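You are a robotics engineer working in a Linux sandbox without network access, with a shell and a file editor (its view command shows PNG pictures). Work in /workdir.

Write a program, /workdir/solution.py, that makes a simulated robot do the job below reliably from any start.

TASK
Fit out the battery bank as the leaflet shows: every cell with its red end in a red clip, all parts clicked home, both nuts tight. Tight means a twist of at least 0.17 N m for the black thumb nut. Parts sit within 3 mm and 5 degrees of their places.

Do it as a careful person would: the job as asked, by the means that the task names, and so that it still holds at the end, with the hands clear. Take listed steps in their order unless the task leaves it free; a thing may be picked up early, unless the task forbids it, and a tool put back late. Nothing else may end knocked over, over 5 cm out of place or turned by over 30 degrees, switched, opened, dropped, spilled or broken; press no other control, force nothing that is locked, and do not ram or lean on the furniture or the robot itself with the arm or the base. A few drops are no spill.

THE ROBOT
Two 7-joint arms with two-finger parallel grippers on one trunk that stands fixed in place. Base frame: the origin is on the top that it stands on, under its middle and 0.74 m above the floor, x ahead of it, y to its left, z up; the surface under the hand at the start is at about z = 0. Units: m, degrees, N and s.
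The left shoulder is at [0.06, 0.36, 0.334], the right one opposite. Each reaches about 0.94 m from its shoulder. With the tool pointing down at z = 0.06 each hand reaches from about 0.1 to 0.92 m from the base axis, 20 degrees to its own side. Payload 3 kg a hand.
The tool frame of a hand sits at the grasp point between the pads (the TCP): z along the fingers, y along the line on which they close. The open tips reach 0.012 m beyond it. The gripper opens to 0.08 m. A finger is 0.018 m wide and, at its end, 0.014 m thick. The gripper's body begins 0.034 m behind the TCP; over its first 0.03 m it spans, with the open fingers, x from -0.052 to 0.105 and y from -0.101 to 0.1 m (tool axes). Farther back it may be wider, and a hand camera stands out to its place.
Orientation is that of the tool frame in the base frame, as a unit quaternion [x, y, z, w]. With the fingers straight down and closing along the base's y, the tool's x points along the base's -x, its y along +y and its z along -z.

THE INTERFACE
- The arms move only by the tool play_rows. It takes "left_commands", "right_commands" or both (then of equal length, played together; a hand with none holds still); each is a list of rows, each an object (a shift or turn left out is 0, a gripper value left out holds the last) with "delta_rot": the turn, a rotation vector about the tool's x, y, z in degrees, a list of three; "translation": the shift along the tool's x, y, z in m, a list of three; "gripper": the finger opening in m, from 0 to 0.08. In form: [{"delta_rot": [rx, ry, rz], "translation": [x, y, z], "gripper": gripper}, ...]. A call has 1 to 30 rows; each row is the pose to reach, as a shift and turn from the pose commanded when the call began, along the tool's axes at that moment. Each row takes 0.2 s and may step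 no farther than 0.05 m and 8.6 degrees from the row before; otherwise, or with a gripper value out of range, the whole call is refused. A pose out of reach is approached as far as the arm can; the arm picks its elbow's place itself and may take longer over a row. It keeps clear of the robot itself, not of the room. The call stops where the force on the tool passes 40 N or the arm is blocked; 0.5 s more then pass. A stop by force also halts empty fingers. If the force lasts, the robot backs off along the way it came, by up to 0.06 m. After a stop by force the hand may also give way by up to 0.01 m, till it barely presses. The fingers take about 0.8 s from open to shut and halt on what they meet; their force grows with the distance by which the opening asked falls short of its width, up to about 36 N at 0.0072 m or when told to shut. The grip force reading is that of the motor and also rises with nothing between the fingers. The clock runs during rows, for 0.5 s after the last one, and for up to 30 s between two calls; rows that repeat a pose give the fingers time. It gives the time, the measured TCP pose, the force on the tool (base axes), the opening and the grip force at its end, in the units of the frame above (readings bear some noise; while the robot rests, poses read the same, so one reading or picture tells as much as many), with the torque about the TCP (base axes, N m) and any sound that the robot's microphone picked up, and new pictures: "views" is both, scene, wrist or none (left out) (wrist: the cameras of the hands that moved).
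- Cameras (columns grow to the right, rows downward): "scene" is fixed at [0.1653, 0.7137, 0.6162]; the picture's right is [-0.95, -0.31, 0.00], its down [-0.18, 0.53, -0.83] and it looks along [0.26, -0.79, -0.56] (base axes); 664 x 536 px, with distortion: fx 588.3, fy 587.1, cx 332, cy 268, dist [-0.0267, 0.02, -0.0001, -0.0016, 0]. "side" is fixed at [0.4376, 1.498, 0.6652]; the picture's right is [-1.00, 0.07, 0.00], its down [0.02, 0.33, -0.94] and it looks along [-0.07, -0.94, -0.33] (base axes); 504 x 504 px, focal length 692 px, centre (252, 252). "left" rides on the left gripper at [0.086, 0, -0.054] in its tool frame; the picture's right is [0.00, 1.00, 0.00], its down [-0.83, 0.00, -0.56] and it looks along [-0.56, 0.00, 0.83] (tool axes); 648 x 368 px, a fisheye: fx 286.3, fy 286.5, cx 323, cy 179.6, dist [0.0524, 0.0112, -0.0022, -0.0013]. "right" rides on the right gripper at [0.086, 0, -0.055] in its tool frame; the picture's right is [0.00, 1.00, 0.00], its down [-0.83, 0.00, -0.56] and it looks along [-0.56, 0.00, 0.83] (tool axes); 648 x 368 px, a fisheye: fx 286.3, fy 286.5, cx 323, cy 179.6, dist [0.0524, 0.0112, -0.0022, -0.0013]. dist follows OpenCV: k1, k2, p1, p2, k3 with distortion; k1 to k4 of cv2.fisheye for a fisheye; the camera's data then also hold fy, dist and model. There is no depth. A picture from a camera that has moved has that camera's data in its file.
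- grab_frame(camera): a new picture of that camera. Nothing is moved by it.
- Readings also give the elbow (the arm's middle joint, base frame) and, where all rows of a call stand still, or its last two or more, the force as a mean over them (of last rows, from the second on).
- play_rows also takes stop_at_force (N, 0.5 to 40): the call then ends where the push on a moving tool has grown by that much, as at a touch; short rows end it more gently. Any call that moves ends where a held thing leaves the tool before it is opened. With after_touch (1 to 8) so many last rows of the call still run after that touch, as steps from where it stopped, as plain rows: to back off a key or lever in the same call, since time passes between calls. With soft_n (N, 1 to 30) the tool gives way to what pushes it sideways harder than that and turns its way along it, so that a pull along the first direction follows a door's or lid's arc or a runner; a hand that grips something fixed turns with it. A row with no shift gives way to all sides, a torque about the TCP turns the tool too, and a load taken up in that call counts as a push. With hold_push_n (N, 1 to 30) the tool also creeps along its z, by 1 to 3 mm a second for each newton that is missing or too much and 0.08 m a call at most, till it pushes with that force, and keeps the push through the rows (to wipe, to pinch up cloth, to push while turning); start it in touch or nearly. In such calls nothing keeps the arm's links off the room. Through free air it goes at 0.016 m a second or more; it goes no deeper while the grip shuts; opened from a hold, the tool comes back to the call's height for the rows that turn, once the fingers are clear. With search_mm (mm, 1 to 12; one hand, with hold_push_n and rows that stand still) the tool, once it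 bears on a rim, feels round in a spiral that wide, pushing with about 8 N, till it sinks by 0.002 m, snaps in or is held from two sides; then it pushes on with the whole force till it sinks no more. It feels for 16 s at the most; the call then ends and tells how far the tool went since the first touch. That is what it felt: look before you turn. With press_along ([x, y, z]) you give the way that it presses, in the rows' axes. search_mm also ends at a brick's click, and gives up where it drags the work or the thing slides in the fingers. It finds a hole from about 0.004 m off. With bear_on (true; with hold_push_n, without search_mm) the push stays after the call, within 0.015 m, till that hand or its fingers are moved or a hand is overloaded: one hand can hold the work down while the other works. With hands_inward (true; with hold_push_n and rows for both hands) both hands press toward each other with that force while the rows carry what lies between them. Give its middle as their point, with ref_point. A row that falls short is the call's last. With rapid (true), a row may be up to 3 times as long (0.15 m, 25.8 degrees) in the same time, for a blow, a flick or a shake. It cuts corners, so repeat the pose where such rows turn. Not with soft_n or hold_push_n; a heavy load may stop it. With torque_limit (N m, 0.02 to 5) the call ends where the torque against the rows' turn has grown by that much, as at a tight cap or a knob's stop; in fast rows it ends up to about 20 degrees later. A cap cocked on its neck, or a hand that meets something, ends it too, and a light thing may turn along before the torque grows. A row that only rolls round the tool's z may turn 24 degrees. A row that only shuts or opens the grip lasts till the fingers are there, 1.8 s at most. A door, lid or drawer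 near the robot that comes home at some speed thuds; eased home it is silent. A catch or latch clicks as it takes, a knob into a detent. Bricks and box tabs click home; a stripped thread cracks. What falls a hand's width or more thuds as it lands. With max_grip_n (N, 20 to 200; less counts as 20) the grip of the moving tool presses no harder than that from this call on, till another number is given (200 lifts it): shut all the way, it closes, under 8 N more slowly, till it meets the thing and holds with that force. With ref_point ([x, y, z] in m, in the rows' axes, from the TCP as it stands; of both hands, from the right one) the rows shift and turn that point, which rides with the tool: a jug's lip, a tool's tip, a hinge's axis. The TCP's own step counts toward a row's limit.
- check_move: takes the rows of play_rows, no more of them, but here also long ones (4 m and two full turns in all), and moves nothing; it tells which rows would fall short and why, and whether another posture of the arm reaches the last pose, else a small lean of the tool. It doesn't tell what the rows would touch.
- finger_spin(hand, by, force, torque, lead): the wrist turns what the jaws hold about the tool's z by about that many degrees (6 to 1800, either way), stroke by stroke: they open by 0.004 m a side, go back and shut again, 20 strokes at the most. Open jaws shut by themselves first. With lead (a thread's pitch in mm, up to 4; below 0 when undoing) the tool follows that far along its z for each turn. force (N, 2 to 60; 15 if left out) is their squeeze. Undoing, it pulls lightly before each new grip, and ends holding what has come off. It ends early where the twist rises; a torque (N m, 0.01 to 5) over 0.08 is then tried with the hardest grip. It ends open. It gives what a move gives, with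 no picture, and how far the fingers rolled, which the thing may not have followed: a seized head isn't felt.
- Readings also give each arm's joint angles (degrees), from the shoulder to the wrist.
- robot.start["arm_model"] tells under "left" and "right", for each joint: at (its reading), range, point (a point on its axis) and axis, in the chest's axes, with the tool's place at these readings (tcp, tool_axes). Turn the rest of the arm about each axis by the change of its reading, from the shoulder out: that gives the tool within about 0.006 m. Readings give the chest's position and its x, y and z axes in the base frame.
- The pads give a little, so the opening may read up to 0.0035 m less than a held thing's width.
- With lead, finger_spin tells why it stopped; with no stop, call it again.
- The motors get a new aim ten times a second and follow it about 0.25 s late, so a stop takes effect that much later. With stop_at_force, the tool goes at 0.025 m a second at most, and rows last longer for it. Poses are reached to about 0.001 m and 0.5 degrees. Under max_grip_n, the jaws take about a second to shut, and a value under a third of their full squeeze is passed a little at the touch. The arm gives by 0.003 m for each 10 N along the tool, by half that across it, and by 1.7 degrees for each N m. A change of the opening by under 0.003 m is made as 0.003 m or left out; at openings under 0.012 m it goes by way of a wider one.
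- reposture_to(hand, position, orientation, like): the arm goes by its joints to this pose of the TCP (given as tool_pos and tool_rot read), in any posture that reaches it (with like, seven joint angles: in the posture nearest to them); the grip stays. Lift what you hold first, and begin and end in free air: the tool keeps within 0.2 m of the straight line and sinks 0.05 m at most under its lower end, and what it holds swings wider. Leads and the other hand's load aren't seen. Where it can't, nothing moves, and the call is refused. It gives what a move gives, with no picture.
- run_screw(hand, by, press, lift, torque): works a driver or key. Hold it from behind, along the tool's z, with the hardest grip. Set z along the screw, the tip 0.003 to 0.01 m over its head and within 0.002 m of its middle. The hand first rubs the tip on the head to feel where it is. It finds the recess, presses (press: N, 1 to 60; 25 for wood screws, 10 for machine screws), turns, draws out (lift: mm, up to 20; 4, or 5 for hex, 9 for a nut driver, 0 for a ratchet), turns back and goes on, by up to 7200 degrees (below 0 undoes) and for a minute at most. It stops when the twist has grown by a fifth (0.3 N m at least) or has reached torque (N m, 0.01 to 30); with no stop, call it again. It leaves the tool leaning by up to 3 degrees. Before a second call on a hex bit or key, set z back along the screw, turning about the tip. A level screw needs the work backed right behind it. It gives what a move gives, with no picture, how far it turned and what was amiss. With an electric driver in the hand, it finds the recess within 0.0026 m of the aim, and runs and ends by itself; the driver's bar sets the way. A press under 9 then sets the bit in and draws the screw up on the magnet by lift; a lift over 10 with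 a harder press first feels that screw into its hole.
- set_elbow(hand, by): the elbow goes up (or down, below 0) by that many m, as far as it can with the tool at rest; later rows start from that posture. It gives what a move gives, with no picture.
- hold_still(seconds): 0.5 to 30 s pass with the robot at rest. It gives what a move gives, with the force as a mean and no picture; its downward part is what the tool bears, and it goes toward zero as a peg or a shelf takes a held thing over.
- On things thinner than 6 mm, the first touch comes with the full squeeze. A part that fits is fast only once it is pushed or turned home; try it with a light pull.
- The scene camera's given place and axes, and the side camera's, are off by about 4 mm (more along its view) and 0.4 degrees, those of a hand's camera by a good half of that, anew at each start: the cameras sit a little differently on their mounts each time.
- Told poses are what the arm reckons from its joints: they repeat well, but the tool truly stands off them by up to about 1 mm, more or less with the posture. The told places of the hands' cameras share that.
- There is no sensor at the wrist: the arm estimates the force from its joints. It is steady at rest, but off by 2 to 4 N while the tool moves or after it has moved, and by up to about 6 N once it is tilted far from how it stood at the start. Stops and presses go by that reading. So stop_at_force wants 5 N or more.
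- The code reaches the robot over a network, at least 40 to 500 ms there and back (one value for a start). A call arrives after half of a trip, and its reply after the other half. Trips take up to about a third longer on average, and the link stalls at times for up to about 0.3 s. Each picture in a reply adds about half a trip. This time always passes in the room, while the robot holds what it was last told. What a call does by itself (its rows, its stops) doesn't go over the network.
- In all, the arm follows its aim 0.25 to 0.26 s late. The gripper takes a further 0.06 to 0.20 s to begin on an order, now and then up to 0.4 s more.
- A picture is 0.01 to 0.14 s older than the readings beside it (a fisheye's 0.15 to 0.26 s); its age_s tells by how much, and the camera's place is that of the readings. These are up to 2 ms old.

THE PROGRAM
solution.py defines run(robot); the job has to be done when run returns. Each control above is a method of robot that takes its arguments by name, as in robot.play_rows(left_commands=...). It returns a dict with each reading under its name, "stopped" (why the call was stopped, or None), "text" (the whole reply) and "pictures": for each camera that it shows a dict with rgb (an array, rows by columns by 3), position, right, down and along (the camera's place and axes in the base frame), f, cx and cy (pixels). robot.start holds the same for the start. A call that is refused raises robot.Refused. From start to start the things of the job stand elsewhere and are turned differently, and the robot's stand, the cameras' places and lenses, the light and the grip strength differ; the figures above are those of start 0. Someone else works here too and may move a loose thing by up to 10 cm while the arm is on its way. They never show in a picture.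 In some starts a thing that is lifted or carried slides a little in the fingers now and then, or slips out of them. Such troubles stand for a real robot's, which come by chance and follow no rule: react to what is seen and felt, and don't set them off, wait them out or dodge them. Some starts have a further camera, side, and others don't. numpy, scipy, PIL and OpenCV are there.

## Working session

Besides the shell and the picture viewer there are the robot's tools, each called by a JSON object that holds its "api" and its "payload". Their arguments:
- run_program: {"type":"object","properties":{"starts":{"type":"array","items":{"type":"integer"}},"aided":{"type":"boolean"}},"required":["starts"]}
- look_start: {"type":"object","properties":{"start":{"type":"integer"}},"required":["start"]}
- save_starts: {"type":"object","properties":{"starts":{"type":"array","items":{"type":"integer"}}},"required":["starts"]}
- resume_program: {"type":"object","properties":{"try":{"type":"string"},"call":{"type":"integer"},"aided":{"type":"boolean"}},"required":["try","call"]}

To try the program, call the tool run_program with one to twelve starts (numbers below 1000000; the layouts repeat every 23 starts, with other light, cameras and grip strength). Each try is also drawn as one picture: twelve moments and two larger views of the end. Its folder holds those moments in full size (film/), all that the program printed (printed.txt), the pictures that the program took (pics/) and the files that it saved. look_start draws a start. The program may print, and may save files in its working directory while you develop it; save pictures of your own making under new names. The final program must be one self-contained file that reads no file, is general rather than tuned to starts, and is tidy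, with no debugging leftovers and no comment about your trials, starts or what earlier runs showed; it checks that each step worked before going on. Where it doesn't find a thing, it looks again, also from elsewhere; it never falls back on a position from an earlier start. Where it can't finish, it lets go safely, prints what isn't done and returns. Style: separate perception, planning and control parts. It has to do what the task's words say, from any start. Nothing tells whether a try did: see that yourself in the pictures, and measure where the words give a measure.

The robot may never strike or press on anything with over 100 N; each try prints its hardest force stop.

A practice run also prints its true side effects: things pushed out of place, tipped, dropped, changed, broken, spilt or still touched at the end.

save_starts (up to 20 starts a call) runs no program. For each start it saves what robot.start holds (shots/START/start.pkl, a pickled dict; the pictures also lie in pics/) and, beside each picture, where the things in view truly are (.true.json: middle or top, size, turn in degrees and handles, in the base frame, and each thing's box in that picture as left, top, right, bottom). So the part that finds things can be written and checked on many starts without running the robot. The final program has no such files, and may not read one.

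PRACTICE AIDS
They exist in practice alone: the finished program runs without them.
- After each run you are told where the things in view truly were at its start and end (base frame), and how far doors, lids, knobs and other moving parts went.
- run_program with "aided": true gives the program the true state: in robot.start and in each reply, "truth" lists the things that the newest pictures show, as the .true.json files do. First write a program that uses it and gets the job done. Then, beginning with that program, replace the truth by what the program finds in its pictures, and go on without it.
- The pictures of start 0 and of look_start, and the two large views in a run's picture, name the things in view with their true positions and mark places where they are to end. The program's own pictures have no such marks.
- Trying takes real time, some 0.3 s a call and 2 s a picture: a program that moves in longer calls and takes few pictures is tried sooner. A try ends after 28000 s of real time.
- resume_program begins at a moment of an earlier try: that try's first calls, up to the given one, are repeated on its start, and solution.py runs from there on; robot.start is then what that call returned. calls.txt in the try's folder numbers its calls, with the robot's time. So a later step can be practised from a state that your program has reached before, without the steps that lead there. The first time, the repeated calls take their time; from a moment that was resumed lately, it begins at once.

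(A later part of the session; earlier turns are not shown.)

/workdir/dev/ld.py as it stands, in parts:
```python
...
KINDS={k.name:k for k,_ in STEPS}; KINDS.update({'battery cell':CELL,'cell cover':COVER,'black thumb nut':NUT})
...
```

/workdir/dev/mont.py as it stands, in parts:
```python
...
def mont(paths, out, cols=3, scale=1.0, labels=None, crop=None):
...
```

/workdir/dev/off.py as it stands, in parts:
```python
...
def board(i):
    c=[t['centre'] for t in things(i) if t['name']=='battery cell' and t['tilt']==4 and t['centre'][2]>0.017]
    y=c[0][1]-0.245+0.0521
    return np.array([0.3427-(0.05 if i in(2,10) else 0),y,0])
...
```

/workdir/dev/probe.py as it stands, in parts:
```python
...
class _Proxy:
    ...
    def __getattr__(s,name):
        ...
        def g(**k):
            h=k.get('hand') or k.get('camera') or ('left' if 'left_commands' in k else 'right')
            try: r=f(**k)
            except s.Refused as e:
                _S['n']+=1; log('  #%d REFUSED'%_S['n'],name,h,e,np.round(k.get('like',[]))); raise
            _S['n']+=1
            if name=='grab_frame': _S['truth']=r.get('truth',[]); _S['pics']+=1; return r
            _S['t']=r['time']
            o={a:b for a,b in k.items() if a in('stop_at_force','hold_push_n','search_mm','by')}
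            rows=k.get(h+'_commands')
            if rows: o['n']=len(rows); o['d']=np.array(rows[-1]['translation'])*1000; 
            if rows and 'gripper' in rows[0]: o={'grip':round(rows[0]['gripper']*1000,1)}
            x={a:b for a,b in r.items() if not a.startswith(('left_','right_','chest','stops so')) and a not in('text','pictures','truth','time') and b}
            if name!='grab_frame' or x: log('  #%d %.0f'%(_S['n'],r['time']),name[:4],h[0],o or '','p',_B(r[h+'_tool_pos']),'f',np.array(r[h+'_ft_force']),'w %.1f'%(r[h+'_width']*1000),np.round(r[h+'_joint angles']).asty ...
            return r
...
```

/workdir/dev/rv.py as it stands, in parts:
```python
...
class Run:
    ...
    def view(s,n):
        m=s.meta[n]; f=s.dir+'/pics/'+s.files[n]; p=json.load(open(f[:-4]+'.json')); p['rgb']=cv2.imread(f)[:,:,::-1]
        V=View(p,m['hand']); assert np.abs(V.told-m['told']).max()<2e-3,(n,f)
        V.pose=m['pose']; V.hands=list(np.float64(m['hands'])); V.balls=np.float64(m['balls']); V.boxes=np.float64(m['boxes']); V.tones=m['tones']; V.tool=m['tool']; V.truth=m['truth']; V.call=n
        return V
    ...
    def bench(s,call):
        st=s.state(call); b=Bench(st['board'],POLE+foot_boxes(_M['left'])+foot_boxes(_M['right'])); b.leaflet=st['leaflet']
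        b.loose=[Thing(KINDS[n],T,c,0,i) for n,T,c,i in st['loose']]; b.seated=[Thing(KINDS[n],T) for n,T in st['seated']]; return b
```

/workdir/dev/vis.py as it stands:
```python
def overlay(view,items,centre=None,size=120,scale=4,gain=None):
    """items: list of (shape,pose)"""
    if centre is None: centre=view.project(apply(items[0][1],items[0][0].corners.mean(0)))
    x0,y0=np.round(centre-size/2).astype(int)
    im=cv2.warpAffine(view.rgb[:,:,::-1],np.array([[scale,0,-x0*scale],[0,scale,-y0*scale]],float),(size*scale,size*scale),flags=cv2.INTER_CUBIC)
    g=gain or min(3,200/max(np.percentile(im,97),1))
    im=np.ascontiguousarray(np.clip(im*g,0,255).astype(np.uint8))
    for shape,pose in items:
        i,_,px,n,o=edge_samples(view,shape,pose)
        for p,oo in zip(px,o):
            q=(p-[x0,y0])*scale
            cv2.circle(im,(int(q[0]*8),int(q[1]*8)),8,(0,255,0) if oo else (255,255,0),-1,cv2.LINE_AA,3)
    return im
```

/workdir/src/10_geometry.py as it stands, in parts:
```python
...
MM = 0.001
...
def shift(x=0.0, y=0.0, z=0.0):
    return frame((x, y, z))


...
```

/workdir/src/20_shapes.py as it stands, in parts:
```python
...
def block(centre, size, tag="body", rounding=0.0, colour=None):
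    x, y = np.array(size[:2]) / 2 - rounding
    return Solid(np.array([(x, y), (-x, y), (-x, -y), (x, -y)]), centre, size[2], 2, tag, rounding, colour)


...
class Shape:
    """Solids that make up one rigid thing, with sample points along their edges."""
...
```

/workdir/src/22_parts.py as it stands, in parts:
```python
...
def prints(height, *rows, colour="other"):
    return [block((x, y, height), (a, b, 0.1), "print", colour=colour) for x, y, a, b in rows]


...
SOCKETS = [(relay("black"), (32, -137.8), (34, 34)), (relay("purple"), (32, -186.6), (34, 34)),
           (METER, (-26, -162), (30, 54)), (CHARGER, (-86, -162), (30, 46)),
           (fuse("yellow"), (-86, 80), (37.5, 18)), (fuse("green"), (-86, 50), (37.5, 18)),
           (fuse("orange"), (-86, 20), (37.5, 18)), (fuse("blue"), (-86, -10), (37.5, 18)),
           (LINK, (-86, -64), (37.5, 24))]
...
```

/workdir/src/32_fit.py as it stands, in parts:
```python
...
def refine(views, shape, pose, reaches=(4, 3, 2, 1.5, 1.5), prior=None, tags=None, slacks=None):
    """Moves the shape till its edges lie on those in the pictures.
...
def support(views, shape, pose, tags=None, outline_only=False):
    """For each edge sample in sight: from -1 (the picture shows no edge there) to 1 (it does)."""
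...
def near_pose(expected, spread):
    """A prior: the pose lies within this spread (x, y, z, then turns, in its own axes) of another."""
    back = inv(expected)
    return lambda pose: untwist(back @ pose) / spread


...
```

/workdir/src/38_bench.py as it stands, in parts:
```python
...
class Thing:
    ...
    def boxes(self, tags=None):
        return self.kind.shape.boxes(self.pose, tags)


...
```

View /workdir/view/a.png

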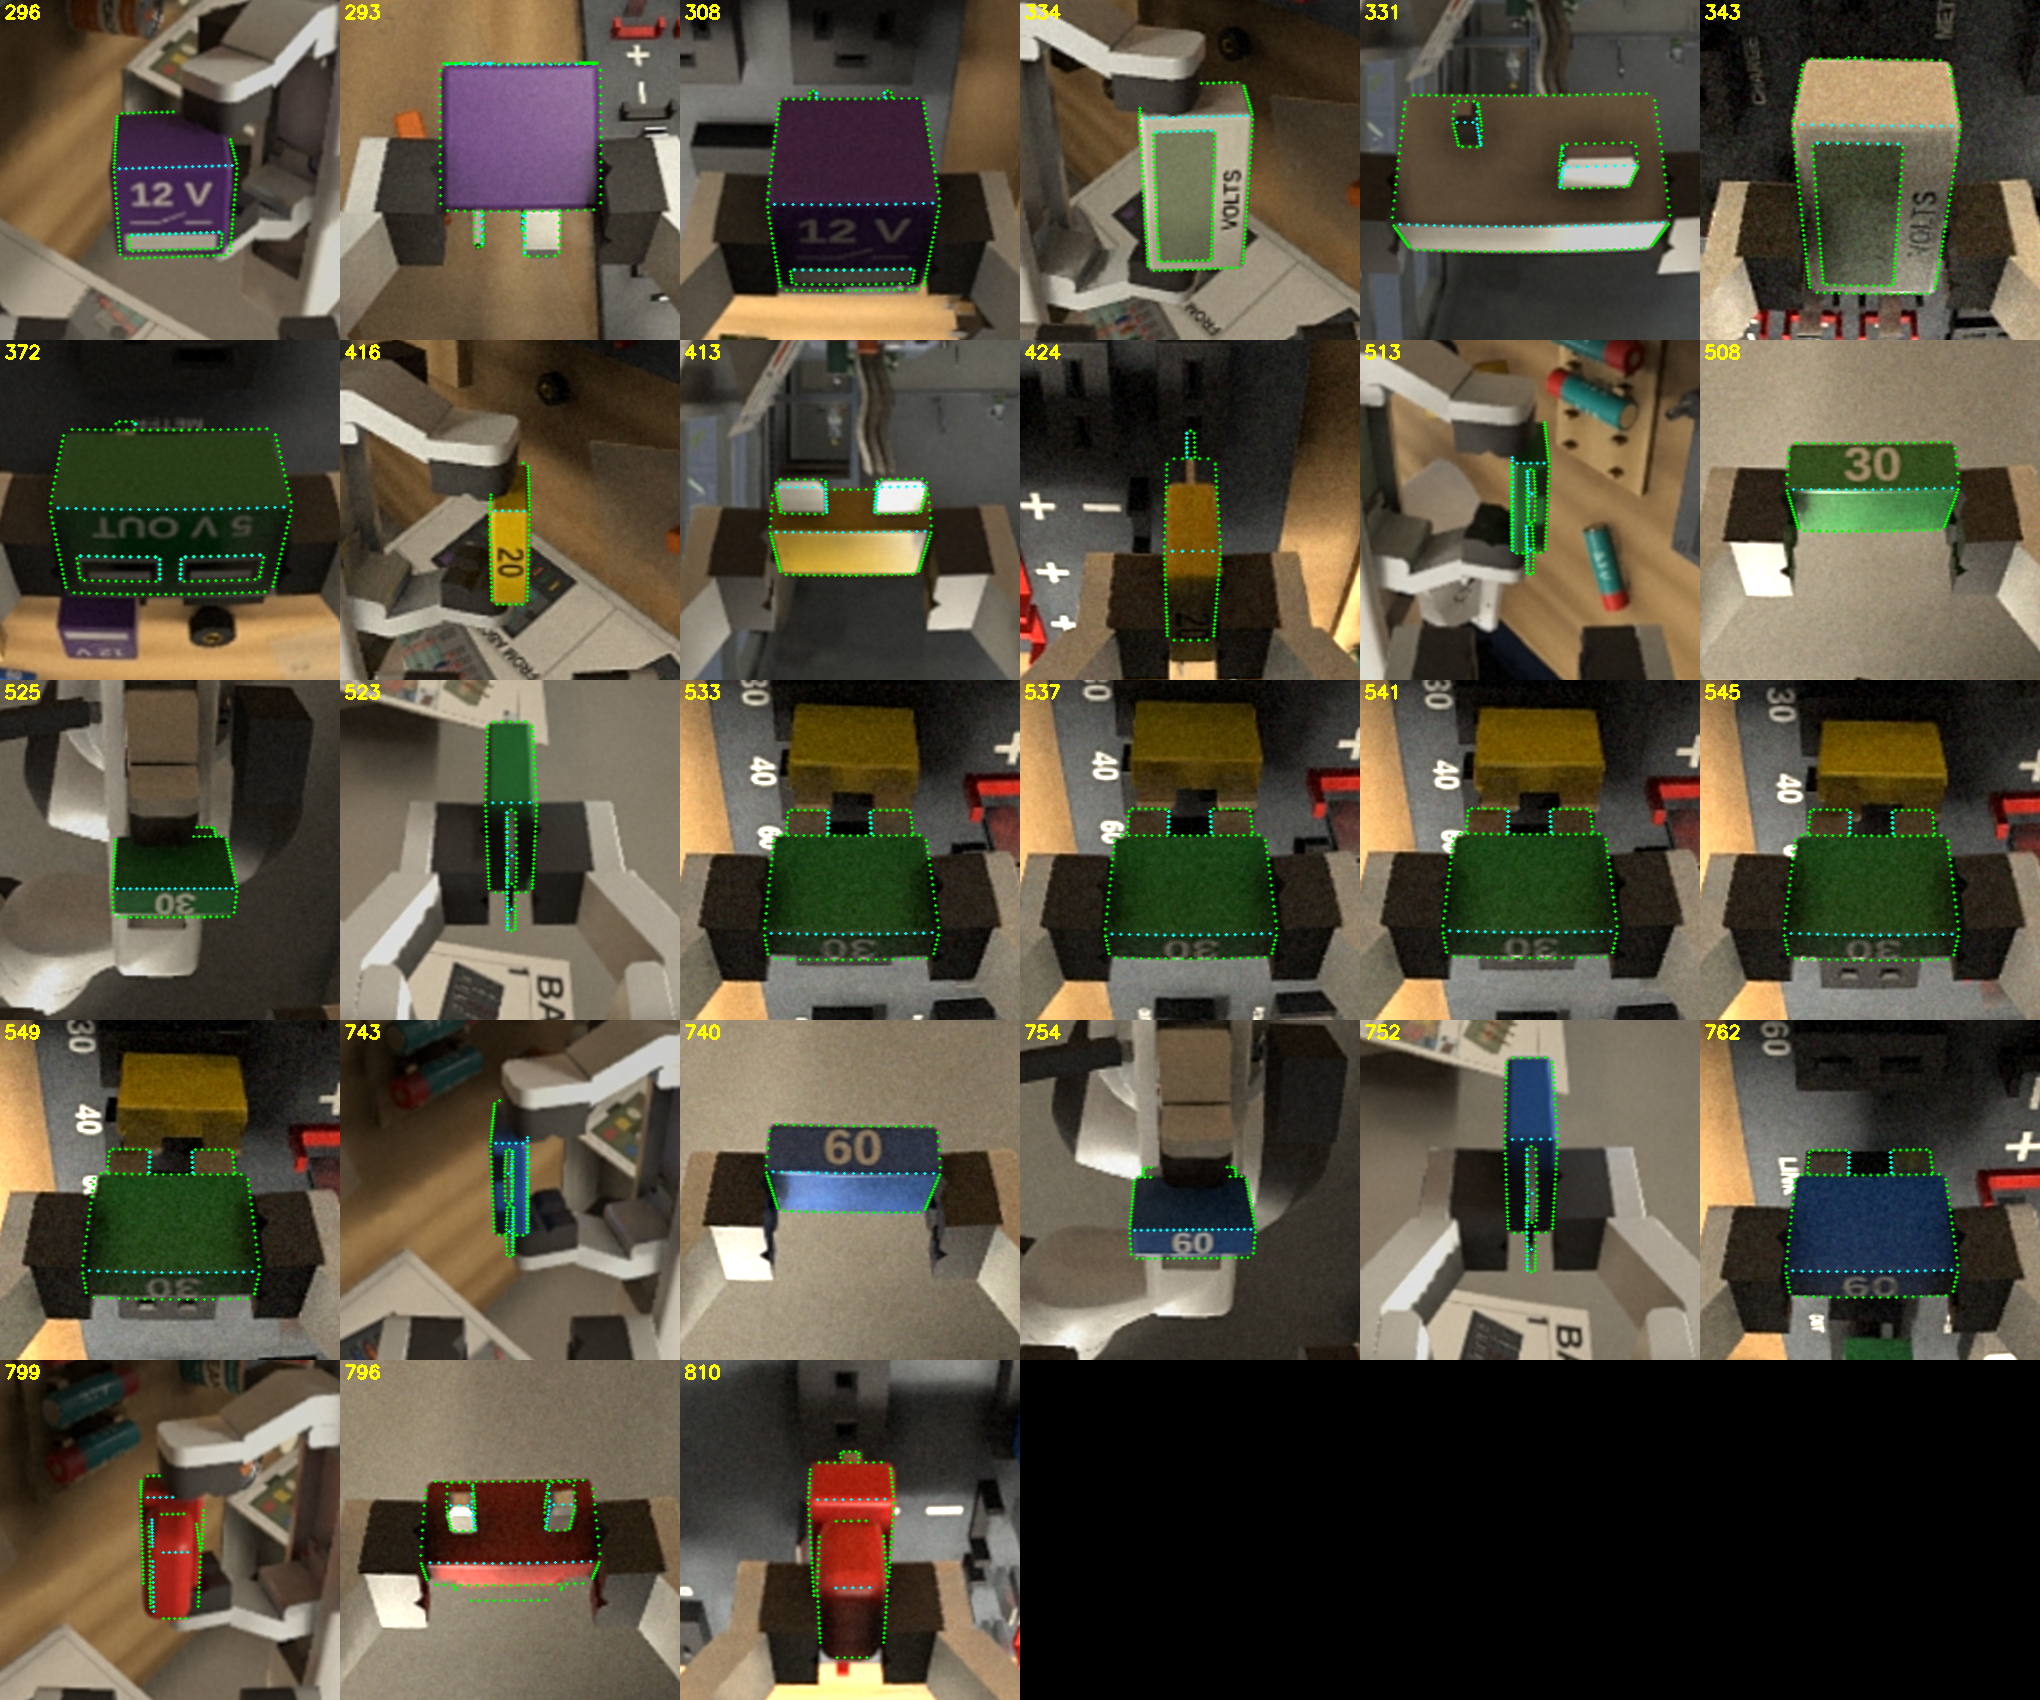

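```bash
cd /workdir/dev; export OMP_NUM_THREADS=1 OPENBLAS_NUM_THREADS=1; grep "^confirm\|^bearings" ../runs/017_start16/log.txt | cut -c1-120; cat > v7.py <<'EOF'
from rv import *
R=Run('017_start16'); ims=[];L=[]
HOLES={'fuse':[(-8.5,0,11.5,5.2),(8.5,0,11.5,5.2)],'relay':[(4,-8,10,5),(4,8,10,5),(-8,0,5,10)],'link':[(-8,0,7.5,7.5),(8,0,7.5,7.5)],'meter':[(4,-11,7.5,16),(-4,11,7.7,7.7)],'module':[(4,9,7.5,15.5),(-4,-9,7.5,7.5)]}
for r in R.rec:
    if r[0]=='held' and r[2] in (308,343,372,424,533,549,762,810):
        _,n,call,tool,grasp,pose=r; k=KINDS[n]; V=R.view(call); b=R.bench(call); _,(x,y),(a,c)=[s for s in SOCKETS if s[0] is k][0]
        S=Shape([block((0,0,-6),(a,c,12))]+prints(0,*HOLES[n.split()[1]]),spacing=1); P=b.board@shift(x*MM,y*MM,0.027)
        V.boxes=np.array([bb for t in b.seated for bb in t.boxes()]+V.hands+k.shape.boxes(pose))
        p=refine([V],S,P,(4,3,2,1.5,1.5),near_pose(P,[0.001,0.001,0.0005,0.002,0.002,0.005]),slacks=[1e-5])[0]
        print(call,n,((p-P)[:3,3]*1000).round(1),len(support([V],S,p)),support([V],S,p).mean().round(2))
        ims.append(overlay(V,[(S,p)],size=130,scale=3,gain=3)); L.append(call)
mont(ims,'../view/a.png',cols=4,labels=L)
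EOF
python v7.py
```

```text
bearings [343.3 -47.8  -0. ] 16s [('cell', (-183, 169, 12), 1.0), ('cell', (-4, 195, 18), 0.8), ('cell', (34, 194, 19), 
confirm purple relay view 315 [-0.6 -0.2 -2.3  0.3 -0.9  0.4] err [0.9 0.7 1. ] tilt 0/0 snap
confirm volt meter view 349 [-0.6 -0.3 -0.5  0.   0.   0.2] err [0.8 0.1 1. ] tilt 0/0 snap
confirm charging module view 380 [-1.1 -0.3  1.7  0.1  0.7  1.7] err [-3.2 -9.1 -9. ] tilt 0/0 
confirm yellow fuse view 431 [-0.1  1.6  0.2  1.4  1.4 -2. ] err [-1.  30.9 -9. ] tilt 0/180 
confirm blue fuse view 768 [-0.3 -0.9 -0.9 -2.1  1.  -1. ] err [ 0.3 -0.1  1. ] tilt 0/1 snap
confirm isolator link view 816 [-0.7 -1.9  0.9 -1.4 -3.6 -1.7] err [ 0.5 -0.1  1. ] tilt 0/0 snap
308 purple relay [ 1.2 -0.1 -0.3] 324 0.41
343 volt meter [-0.7  0.  -0.2] 229 -0.62
372 charging module [-0.3  0.6 -0.1] 342 0.45
424 yellow fuse [-0.3  0.5  0.1] 240 0.23
533 green fuse [ 0.3  0.2 -0.1] 224 -0.15
549 green fuse [ 0.2  0.2 -0. ] 229 -0.05
762 blue fuse [0.2 0.3 0.2] 271 0.2
810 isolator link [-0.5 -0.7  0.1] 229 0.43
```

View /workdir/view/a.png

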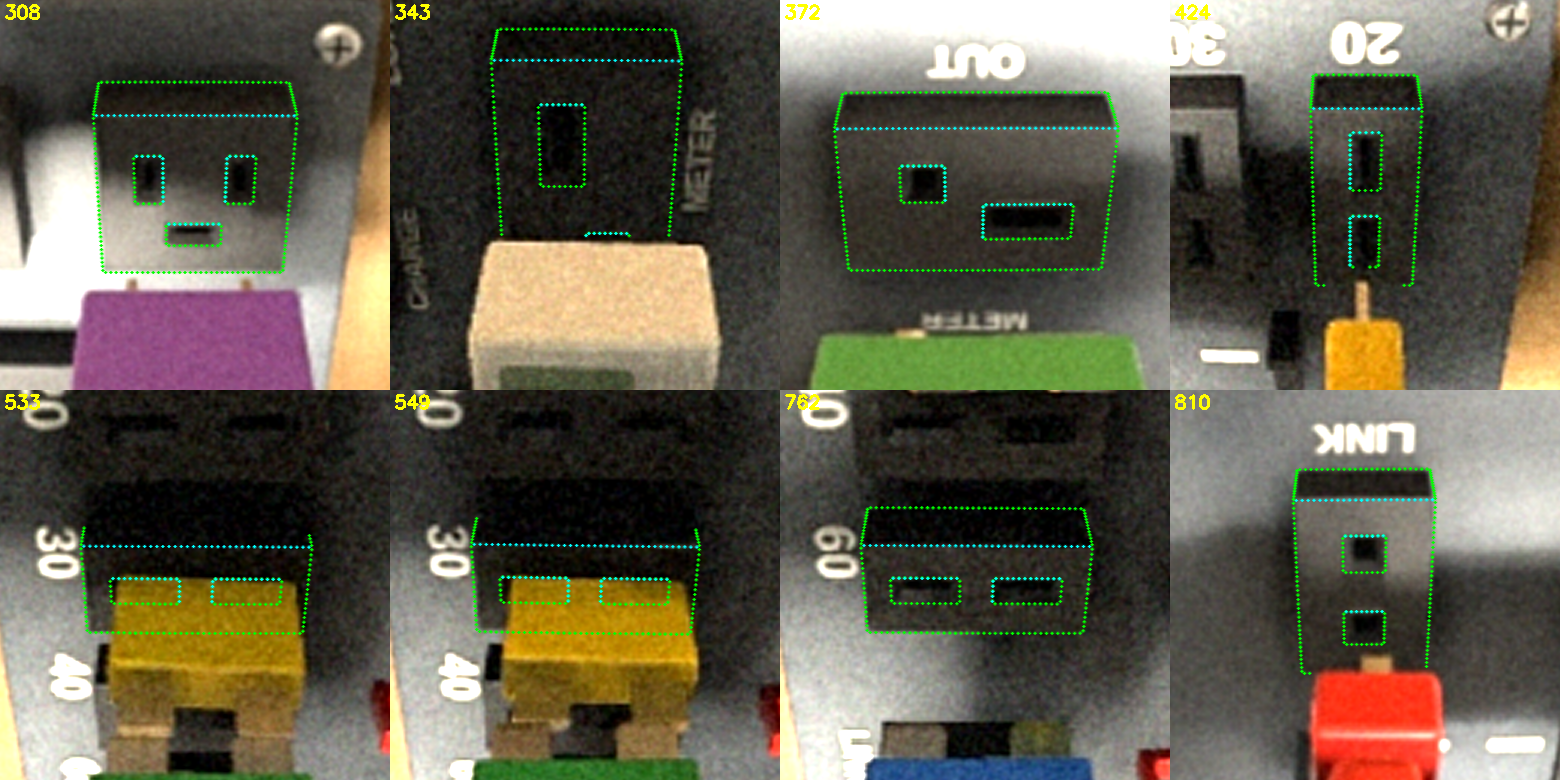

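```bash
cd /workdir; awk '/^held/{p=0} /^held/{h=$0; getline n; if(n~/stop_at/){print substr(h,1,110); p=7; $0=n}} p>0{p--; print}' runs/017_start16/log.txt | sed -e 's/{"[a-z]* joints allow[^}]*}//' -e 's/, "[a-z]* joints allow[^}]*}//' -e 's/stop_at_force/saf/; s/array//; s/the force on the tool changed//; s/(\(left\|right\) hand)//' | grep -v "^confirm\|repo\|'grip'\|^plan" | cut -c1-330 | head -48
```

```text
held purple relay view 308 [-0.2 -0.6  0.5  0.3 -2.4 -0.3] cr 0.92 err [-2.4  0.3 -1.8] tilt 2/1 0.0s
  #309 442 play r {'saf': 8, 'n': 3, 'd': ([ 0.5,  0.5, 26.2])} p [  32.9 -186.    66.4] f [-0.1  1.  -0.9] w 27.2  
  #310 444 play r {'saf': 8, 'n': 9, 'd': ([-0.9,  0.5, 15.4])} p [  33.  -185.9   61. ] f [-1.9  0.7  0.5] w 27.2  {'stopped': "stopped in row 5 :  by as much as was asked; the commanded pose now lies on the row's line, as far along as the tool got"
  #311 450 play r {'hold_push_n': 10, 'search_mm': 4.0, 'n': 3, 'd': ([0., 0., 0.])} p [  30.5 -187.1   54.9] f [-1.   1.4  3.3] w 27.2  {'stopped': 'stopped in row 3 : it sank and bears again, or is held from two sides; the commanded pose is now the measured one'
  #312 452 play r {'saf': 24, 'n': 9, 'd': ([-0.6, -0. , 15.9])} p [  30.2 -187.2   50.3] f [-0.5 -0.1  0.5] w 27.2  {'stopped': "stopped in row 7 :  by as much as was asked; the commanded pose now lies on the row's line, as far along as the tool got"
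  #314 455 play r {'n': 5, 'd': ([  1.8,  -0.1, -40. ])} p [  30.6 -187.4   89.9] f [ 0.3  1.1 -1.4] w 38.4  
held volt meter view 343 [-0.2  0.6 -0.8 -0.7 -0.5  0.3] cr -0.16 err [ 0.4  0.  -0.7] tilt 1/3 0.0s
  #344 506 play l {'saf': 8, 'n': 3, 'd': ([-0.3, -1.1, 28.3])} p [ -25.4 -161.9   64.7] f [ 0.3 -1.2 -1.6] w 25.0  
  #345 508 play l {'saf': 8, 'n': 8, 'd': ([ 0.2,  0.7, 14.1])} p [ -26.4 -163.    58.9] f [-1.4 -1.7  0.1] w 25.0  {'stopped': "stopped in row 6 :  by as much as was asked; the commanded pose now lies on the row's line, as far along as the tool got"
  #346 510 play l {'saf': 24, 'n': 12, 'd': ([-0.3,  0.2, 20.3])} p [ -27.1 -161.9   50.9] f [-2.1  0.6 -0.1] w 25.0  {'stopped': "stopped in row 11 :  by as much as was asked; the commanded pose now lies on the row's line, as far along as the tool got"
  #348 513 play l {'n': 5, 'd': ([  0.3,  -0.7, -40. ])} p [ -25.8 -162.8   92.1] f [ 0.5  0.1 -0.7] w 35.8  
=== step 12 charging module call 349 t 513
held charging module view 372 [-0.  -0.2 -0.   0.   3.9  0. ] cr 0.18 err [-3.1 -2.3 -0.6] tilt 4/6 0.0s
  #373 562 play r {'saf': 8, 'n': 3, 'd': ([ 0.1,  1.3, 27.3])} p [ -85.4 -160.6   59.6] f [-0.4  1.1 -0.4] w 39.4  
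  #374 564 play r {'saf': 8, 'n': 9, 'd': ([ 1. , -0.6, 15.1])} p [ -85.3 -160.2   54.9] f [-0.7  1.5  2.7] w 39.4  {'stopped': "stopped in row 5 :  by as much as was asked; the commanded pose now lies on the row's line, as far along as the tool got"
  #375 581 play r {'hold_push_n': 10, 'search_mm': 4.0, 'n': 3, 'd': ([0., 0., 0.])} p [ -85.5 -153.    52.8] f [-0.1  2.1 16.7] w 39.4  
  #376 582 play r {'saf': 24, 'n': 12, 'd': ([ 1.5,  0.2, 20.3])} p [ -85.7 -153.2   51.3] f [-1.8  1.5  3.8] w 39.0  {'stopped': 'stopped in row 4 : the force on the tool passed its limit at 40 N (the readings are from after the stop); the commanded pose is now the measured one'
  #377 583 play r {'saf': 32, 'n': 11, 'd': ([ 1.4,  0.1, 18.8])} p [ -86.  -153.2   51.3] f [-1.  3.  5.] w 39.4  {'stopped': 'stopped in row 4 : the force on the tool passed its limit at 60 N (the readings are from after the stop); the commanded pose is now the measured one'
  #379 586 play r {'n': 5, 'd': ([ -3.5,  -0.4, -39.8])} p [ -86.1 -153.6   91.8] f [ 0.2  0.9 -0.6] w 50.2  
held yellow fuse view 424 [ 0.3  0.   0.8 -0.   1.5  0. ] cr 0.21 err [-2.8  0.5 -2.8] tilt 2/1 0.0s
  #425 677 play l {'saf': 8, 'n': 3, 'd': ([-1.3,  0.4, 26.2])} p [-85.8  79.1  66.4] f [-0.7 -0.4 -0.8] w 8.3  
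  #426 679 play l {'saf': 8, 'n': 9, 'd': ([ 1. ,  0.4, 14.5])} p [-86.2  79.4  60.6] f [ 1.  -0.4  1.1] w 8.3  {'stopped': "stopped in row 6 :  by as much as was asked; the commanded pose now lies on the row's line, as far along as the tool got"
  #427 681 play l {'saf': 24, 'n': 12, 'd': ([ 0.6, -0. , 20.8])} p [-86.1  79.   60.2] f [ 0.8 -0.2 -0.9] w 8.3  {'stopped': "stopped in row 6 :  by as much as was asked; the commanded pose now lies on the row's line, as far along as the tool got"
  #428 683 play l {'saf': 32, 'n': 12, 'd': ([ 0.6, -0. , 20.4])} p [-86.9  79.4  59. ] f [ 1.2 -2.6  1.7] w 8.3  {'stopped': "stopped in row 9 :  by as much as was asked; the commanded pose now lies on the row's line, as far along as the tool got"
  #430 686 play l {'n': 5, 'd': ([ -1.2,  -0. , -40. ])} p [-86.2  79.5  98.9] f [ 0.2 -0.4 -1.6] w 19.2  
held green fuse view 533 [ 0.4  0.   0.2 -0.1  1.1 -0. ] cr 0.32 err [-0.1  1.6 -0.5] tilt 1/1 0.0s
  #534 864 play l {'saf': 8, 'n': 3, 'd': ([-0.3,  0.2, 27.5])} p [-86.6  49.5  87.9] f [-0.4 -0.4 -0.2] w 28.5  {'stopped': "stopped in row 2 :  by as much as was asked; the commanded pose now lies on the row's line, as far along as the tool got"
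  #535 864 play l {'n': 1, 'd': ([-0.1, -0. ,  0.3])} p [-86.5  49.6  87.7] f [-0.5 -0.7  0.9] w 28.5  
TROUBLE the green fuse did not find its way in
held green fuse view 537 [-0.3  0.1  0.4 -0.2 -2.3  0. ] cr 0.45 err [ 1.2  0.1 -1.3] tilt 3/1 0.0s
  #538 867 play l {'saf': 8, 'n': 3, 'd': ([ 0.7,  0.1, 26.7])} p [-87.3  48.9  87.2] f [-0.5  0.2 -0.6] w 28.5  {'stopped': "stopped in row 2 :  by as much as was asked; the commanded pose now lies on the row's line, as far along as the tool got"
  #539 868 play l {'n': 1, 'd': ([ 0.8,  0.6, -0.8])} p [-85.6  50.   88.3] f [-0.6 -0.5 -1.3] w 28.5  
TROUBLE the green fuse did not find its way in
held green fuse view 541 [ 0.1  0.  -0.2 -0.2 -2.   0. ] cr 0.46 err [ 0.1 -0.3 -1.7] tilt 2/1 0.0s
  #542 870 play l {'saf': 8, 'n': 3, 'd': ([-0.8,  0.1, 27.3])} p [-86.6  49.3  77.4] f [ 0.1 -1.3 -0.2] w 28.5  {'stopped': "stopped in row 3 :  by as much as was asked; the commanded pose now lies on the row's line, as far along as the tool got"
  #543 871 play l {'n': 2, 'd': ([  1. ,  -0.2, -10.4])} p [-86.8  50.   87.4] f [-1.4  0.7 -2.3] w 28.5  
TROUBLE the green fuse did not find its way in
held green fuse view 545 [ 0.2 -0.   0.2 -0.1  0.5 -0. ] cr 0.33 err [ 0.9  0.8 -1.4] tilt 1/3 0.0s
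  #546 874 play l {'saf': 8, 'n': 3, 'd': ([-2.3,  0.5, 26.5])} p [-86.9  49.   77.4] f [-0.7  1.   0.2] w 28.5  {'stopped': "stopped in row 3 :  by as much as was asked; the commanded pose now lies on the row's line, as far along as the tool got"
  #547 875 play l {'n': 2, 'd': ([  1. ,   0. , -10.6])} p [-86.7  49.4  88.2] f [-1.3  0.9 -0.6] w 28.5  
TROUBLE the green fuse did not find its way in
held green fuse view 549 [-0.4 -0.1  0.1 -0.  -1.3 -0. ] cr 0.41 err [ 1.1  0.  -2. ] tilt 1/3 0.0s
  #550 878 play l {'saf': 8, 'n': 3, 'd': ([-0.7,  0.3, 27. ])} p [-86.1  50.4  77.7] f [ 0.1 -1.   0.9] w 28.5  {'stopped': "stopped in row 3 :  by as much as was asked; the commanded pose now lies on the row's line, as far along as the tool got"
  #551 879 play l {'n': 2, 'd': ([  0.3,  -0.7, -10.4])} p [-87.4  50.3  88.2] f [ 0.7 -2.2 -1.4] w 28.5  
TROUBLE the green fuse did not find its way in
=== step 15 orange fuse call 552 t 880
held blue fuse view 762 [-1.1  0.4 -0.1 -0.4  0.2 -0. ] cr 0.97 err [ 1.2 -1.2  0.3] tilt 1/1 0.0s
  #763 1185 play l {'saf': 8, 'n': 3, 'd': ([ 1.2,  0.2, 27.3])} p [-86.5  -9.8  61.2] f [-1.3  0.9  0.5] w 28.5  
```

```bash
cd /workdir; ls -la src dev | head -100; wc -l src/*
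```

```text
dev:
total 1528
drwxr-xr-x 3 agent agent    4096 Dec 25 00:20 .
drwxr-xr-x 9 agent agent    4096 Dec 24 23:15 ..
-rw-r--r-- 1 agent agent     551 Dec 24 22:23 b1.py
-rw-r--r-- 1 agent agent     804 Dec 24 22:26 b2.py
-rw-r--r-- 1 agent agent    2617 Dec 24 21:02 ba.py
-rw-r--r-- 1 agent agent     246 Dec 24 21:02 ba_D0.pkl
-rw-r--r-- 1 agent agent    3446 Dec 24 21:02 ba_T.pkl
-rw-r--r-- 1 agent agent     555 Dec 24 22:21 c1.py
-rw-r--r-- 1 agent agent     251 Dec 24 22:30 c2.py
-rw-r--r-- 1 agent agent     949 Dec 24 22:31 c3.py
-rw-r--r-- 1 agent agent    1006 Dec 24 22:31 c4.py
drwxr-xr-x 2 agent agent    4096 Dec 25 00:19 cal
-rw-r--r-- 1 agent agent    1346 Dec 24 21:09 cam0.py
-rw-r--r-- 1 agent agent 1243010 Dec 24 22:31 colours.pkl
-rw-r--r-- 1 agent agent    3811 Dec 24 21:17 dims.py
-rw-r--r-- 1 agent agent    2290 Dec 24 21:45 e1.py
-rw-r--r-- 1 agent agent    2207 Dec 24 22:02 e2.py
-rw-r--r-- 1 agent agent     542 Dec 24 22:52 e3.py
-rw-r--r-- 1 agent agent    1744 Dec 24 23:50 e4.py
-rw-r--r-- 1 agent agent     316 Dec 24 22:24 f1.py
-rw-r--r-- 1 agent agent    1348 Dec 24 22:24 f2.py
-rw-r--r-- 1 agent agent    1130 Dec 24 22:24 f3.py
-rw-r--r-- 1 agent agent    1327 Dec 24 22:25 f4.py
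-rw-r--r-- 1 agent agent    1265 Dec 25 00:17 f_a.txt
-rw-r--r-- 1 agent agent    1035 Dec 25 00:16 f_b.txt
-rw-r--r-- 1 agent agent    2559 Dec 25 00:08 feas.py
-rw-r--r-- 1 agent agent    1026 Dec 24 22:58 g1.py
-rw-r--r-- 1 agent agent    1461 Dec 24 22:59 g2.py
-rw-r--r-- 1 agent agent     259 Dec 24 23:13 head.py
-rw-r--r-- 1 agent agent     950 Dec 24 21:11 k2.py
-rw-r--r-- 1 agent agent    1228 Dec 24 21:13 k3.py
-rw-r--r-- 1 agent agent    1935 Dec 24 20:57 kin.py
-rw-r--r-- 1 agent agent     856 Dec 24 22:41 l1.py
-rw-r--r-- 1 agent agent    2429 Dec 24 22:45 ld.py
-rw-r--r-- 1 agent agent    1681 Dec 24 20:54 lib0.py
-rw-r--r-- 1 agent agent     735 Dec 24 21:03 m2.py
-rw-r--r-- 1 agent agent     757 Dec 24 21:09 m3.py
-rw-r--r-- 1 agent agent     798 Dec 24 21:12 m4.py
-rw-r--r-- 1 agent agent    1169 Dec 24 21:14 m5.py
-rw-r--r-- 1 agent agent     528 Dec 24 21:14 m6.py
-rw-r--r-- 1 agent agent    1629 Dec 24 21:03 meas.py
-rw-r--r-- 1 agent agent     773 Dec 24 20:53 mont.py
-rw-r--r-- 1 agent agent     342 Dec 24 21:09 off.py
-rw-r--r-- 1 agent agent    1173 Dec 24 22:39 p1.py
-rw-r--r-- 1 agent agent     916 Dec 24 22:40 p2.py
-rw-r--r-- 1 agent agent     826 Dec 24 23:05 p3.py
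-rw-r--r-- 1 agent agent     713 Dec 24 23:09 p4.py
-rw-r--r-- 1 agent agent     875 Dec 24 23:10 p5.py
-rw-r--r-- 1 agent agent     946 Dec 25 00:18 p6.py
-rw-r--r-- 1 agent agent     501 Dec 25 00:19 p7.py
-rw-r--r-- 1 agent agent     231 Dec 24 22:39 pall.sh
-rwxr-xr-x 1 agent agent     285 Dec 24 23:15 pb.sh
-rw-r--r-- 1 agent agent     162 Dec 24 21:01 pk.py
-rw-r--r-- 1 agent agent    5901 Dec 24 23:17 probe.py
-rw-r--r-- 1 agent agent    1955 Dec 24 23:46 r1.py
-rw-r--r-- 1 agent agent     768 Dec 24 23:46 r2.py
-rw-r--r-- 1 agent agent    2060 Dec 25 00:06 r3.py
-rw-r--r-- 1 agent agent     874 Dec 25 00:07 r4.py
-rw-r--r-- 1 agent agent    2385 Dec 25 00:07 r5.py
-rw-r--r-- 1 agent agent    2441 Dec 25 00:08 r6.py
-rw-r--r-- 1 agent agent    1238 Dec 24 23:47 rv.py
-rw-r--r-- 1 agent agent    1185 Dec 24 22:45 s1.py
-rw-r--r-- 1 agent agent     786 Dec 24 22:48 s2.py
-rw-r--r-- 1 agent agent     224 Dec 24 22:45 sall.sh
-rw-r--r-- 1 agent agent     931 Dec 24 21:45 t1.py
-rw-r--r-- 1 agent agent     641 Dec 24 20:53 truth.py
-rw-r--r-- 1 agent agent     305 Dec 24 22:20 v1.py
-rw-r--r-- 1 agent agent     658 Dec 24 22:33 v2.py
-rw-r--r-- 1 agent agent     481 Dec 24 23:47 v3.py
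-rw-r--r-- 1 agent agent     796 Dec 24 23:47 v4.py
-rw-r--r-- 1 agent agent     477 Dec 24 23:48 v5.py
-rw-r--r-- 1 agent agent    1505 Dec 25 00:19 v6.py
-rw-r--r-- 1 agent agent    1037 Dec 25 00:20 v7.py
-rw-r--r-- 1 agent agent     764 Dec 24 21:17 vis.py
-rw-r--r-- 1 agent agent     861 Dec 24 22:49 w1.py
-rw-r--r-- 1 agent agent    1510 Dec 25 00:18 w2.py
-rw-r--r-- 1 agent agent    2836 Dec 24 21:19 x.py
-rwxr-xr-x 1 agent agent      72 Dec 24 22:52 xb.sh

src:
total 180
drwxr-xr-x 2 agent agent  4096 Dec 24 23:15 .
drwxr-xr-x 9 agent agent  4096 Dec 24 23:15 ..
-rw-r--r-- 1 agent agent  1632 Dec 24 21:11 10_geometry.py
-rw-r--r-- 1 agent agent  7429 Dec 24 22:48 20_shapes.py
-rw-r--r-- 1 agent agent  6306 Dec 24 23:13 22_parts.py
-rw-r--r-- 1 agent agent  7652 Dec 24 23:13 30_camera.py
-rw-r--r-- 1 agent agent  3642 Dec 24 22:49 31_colour.py
-rw-r--r-- 1 agent agent  8139 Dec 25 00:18 32_fit.py
-rw-r--r-- 1 agent agent  8948 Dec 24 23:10 34_board.py
-rw-r--r-- 1 agent agent  8866 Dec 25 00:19 36_poses.py
-rw-r--r-- 1 agent agent  9900 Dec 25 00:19 38_bench.py
-rw-r--r-- 1 agent agent  6445 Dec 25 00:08 40_kinematics.py
-rw-r--r-- 1 agent agent  7966 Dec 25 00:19 42_clearance.py
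-rw-r--r-- 1 agent agent  4244 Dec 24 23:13 44_routes.py
-rw-r--r-- 1 agent agent  2911 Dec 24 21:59 46_grasps.py
-rw-r--r-- 1 agent agent 13316 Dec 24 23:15 48_plans.py
-rw-r--r-- 1 agent agent  5300 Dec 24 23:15 48_tips.py
    63 src/10_geometry.py
   132 src/20_shapes.py
    99 src/22_parts.py
   144 src/30_camera.py
    70 src/31_colour.py
   145 src/32_fit.py
   152 src/34_board.py
   166 src/36_poses.py
   179 src/38_bench.py
   118 src/40_kinematics.py
   152 src/42_clearance.py
    93 src/44_routes.py
    62 src/46_grasps.py
   238 src/48_plans.py
    96 src/48_tips.py
    53 src/49_viewpoints.py
    96 src/50_control.py
    72 src/52_crew.py
   121 src/54_finding.py
   133 src/56_handling.py
   124 src/58_fitting.py
    20 src/60_job.py
  2528 total
```

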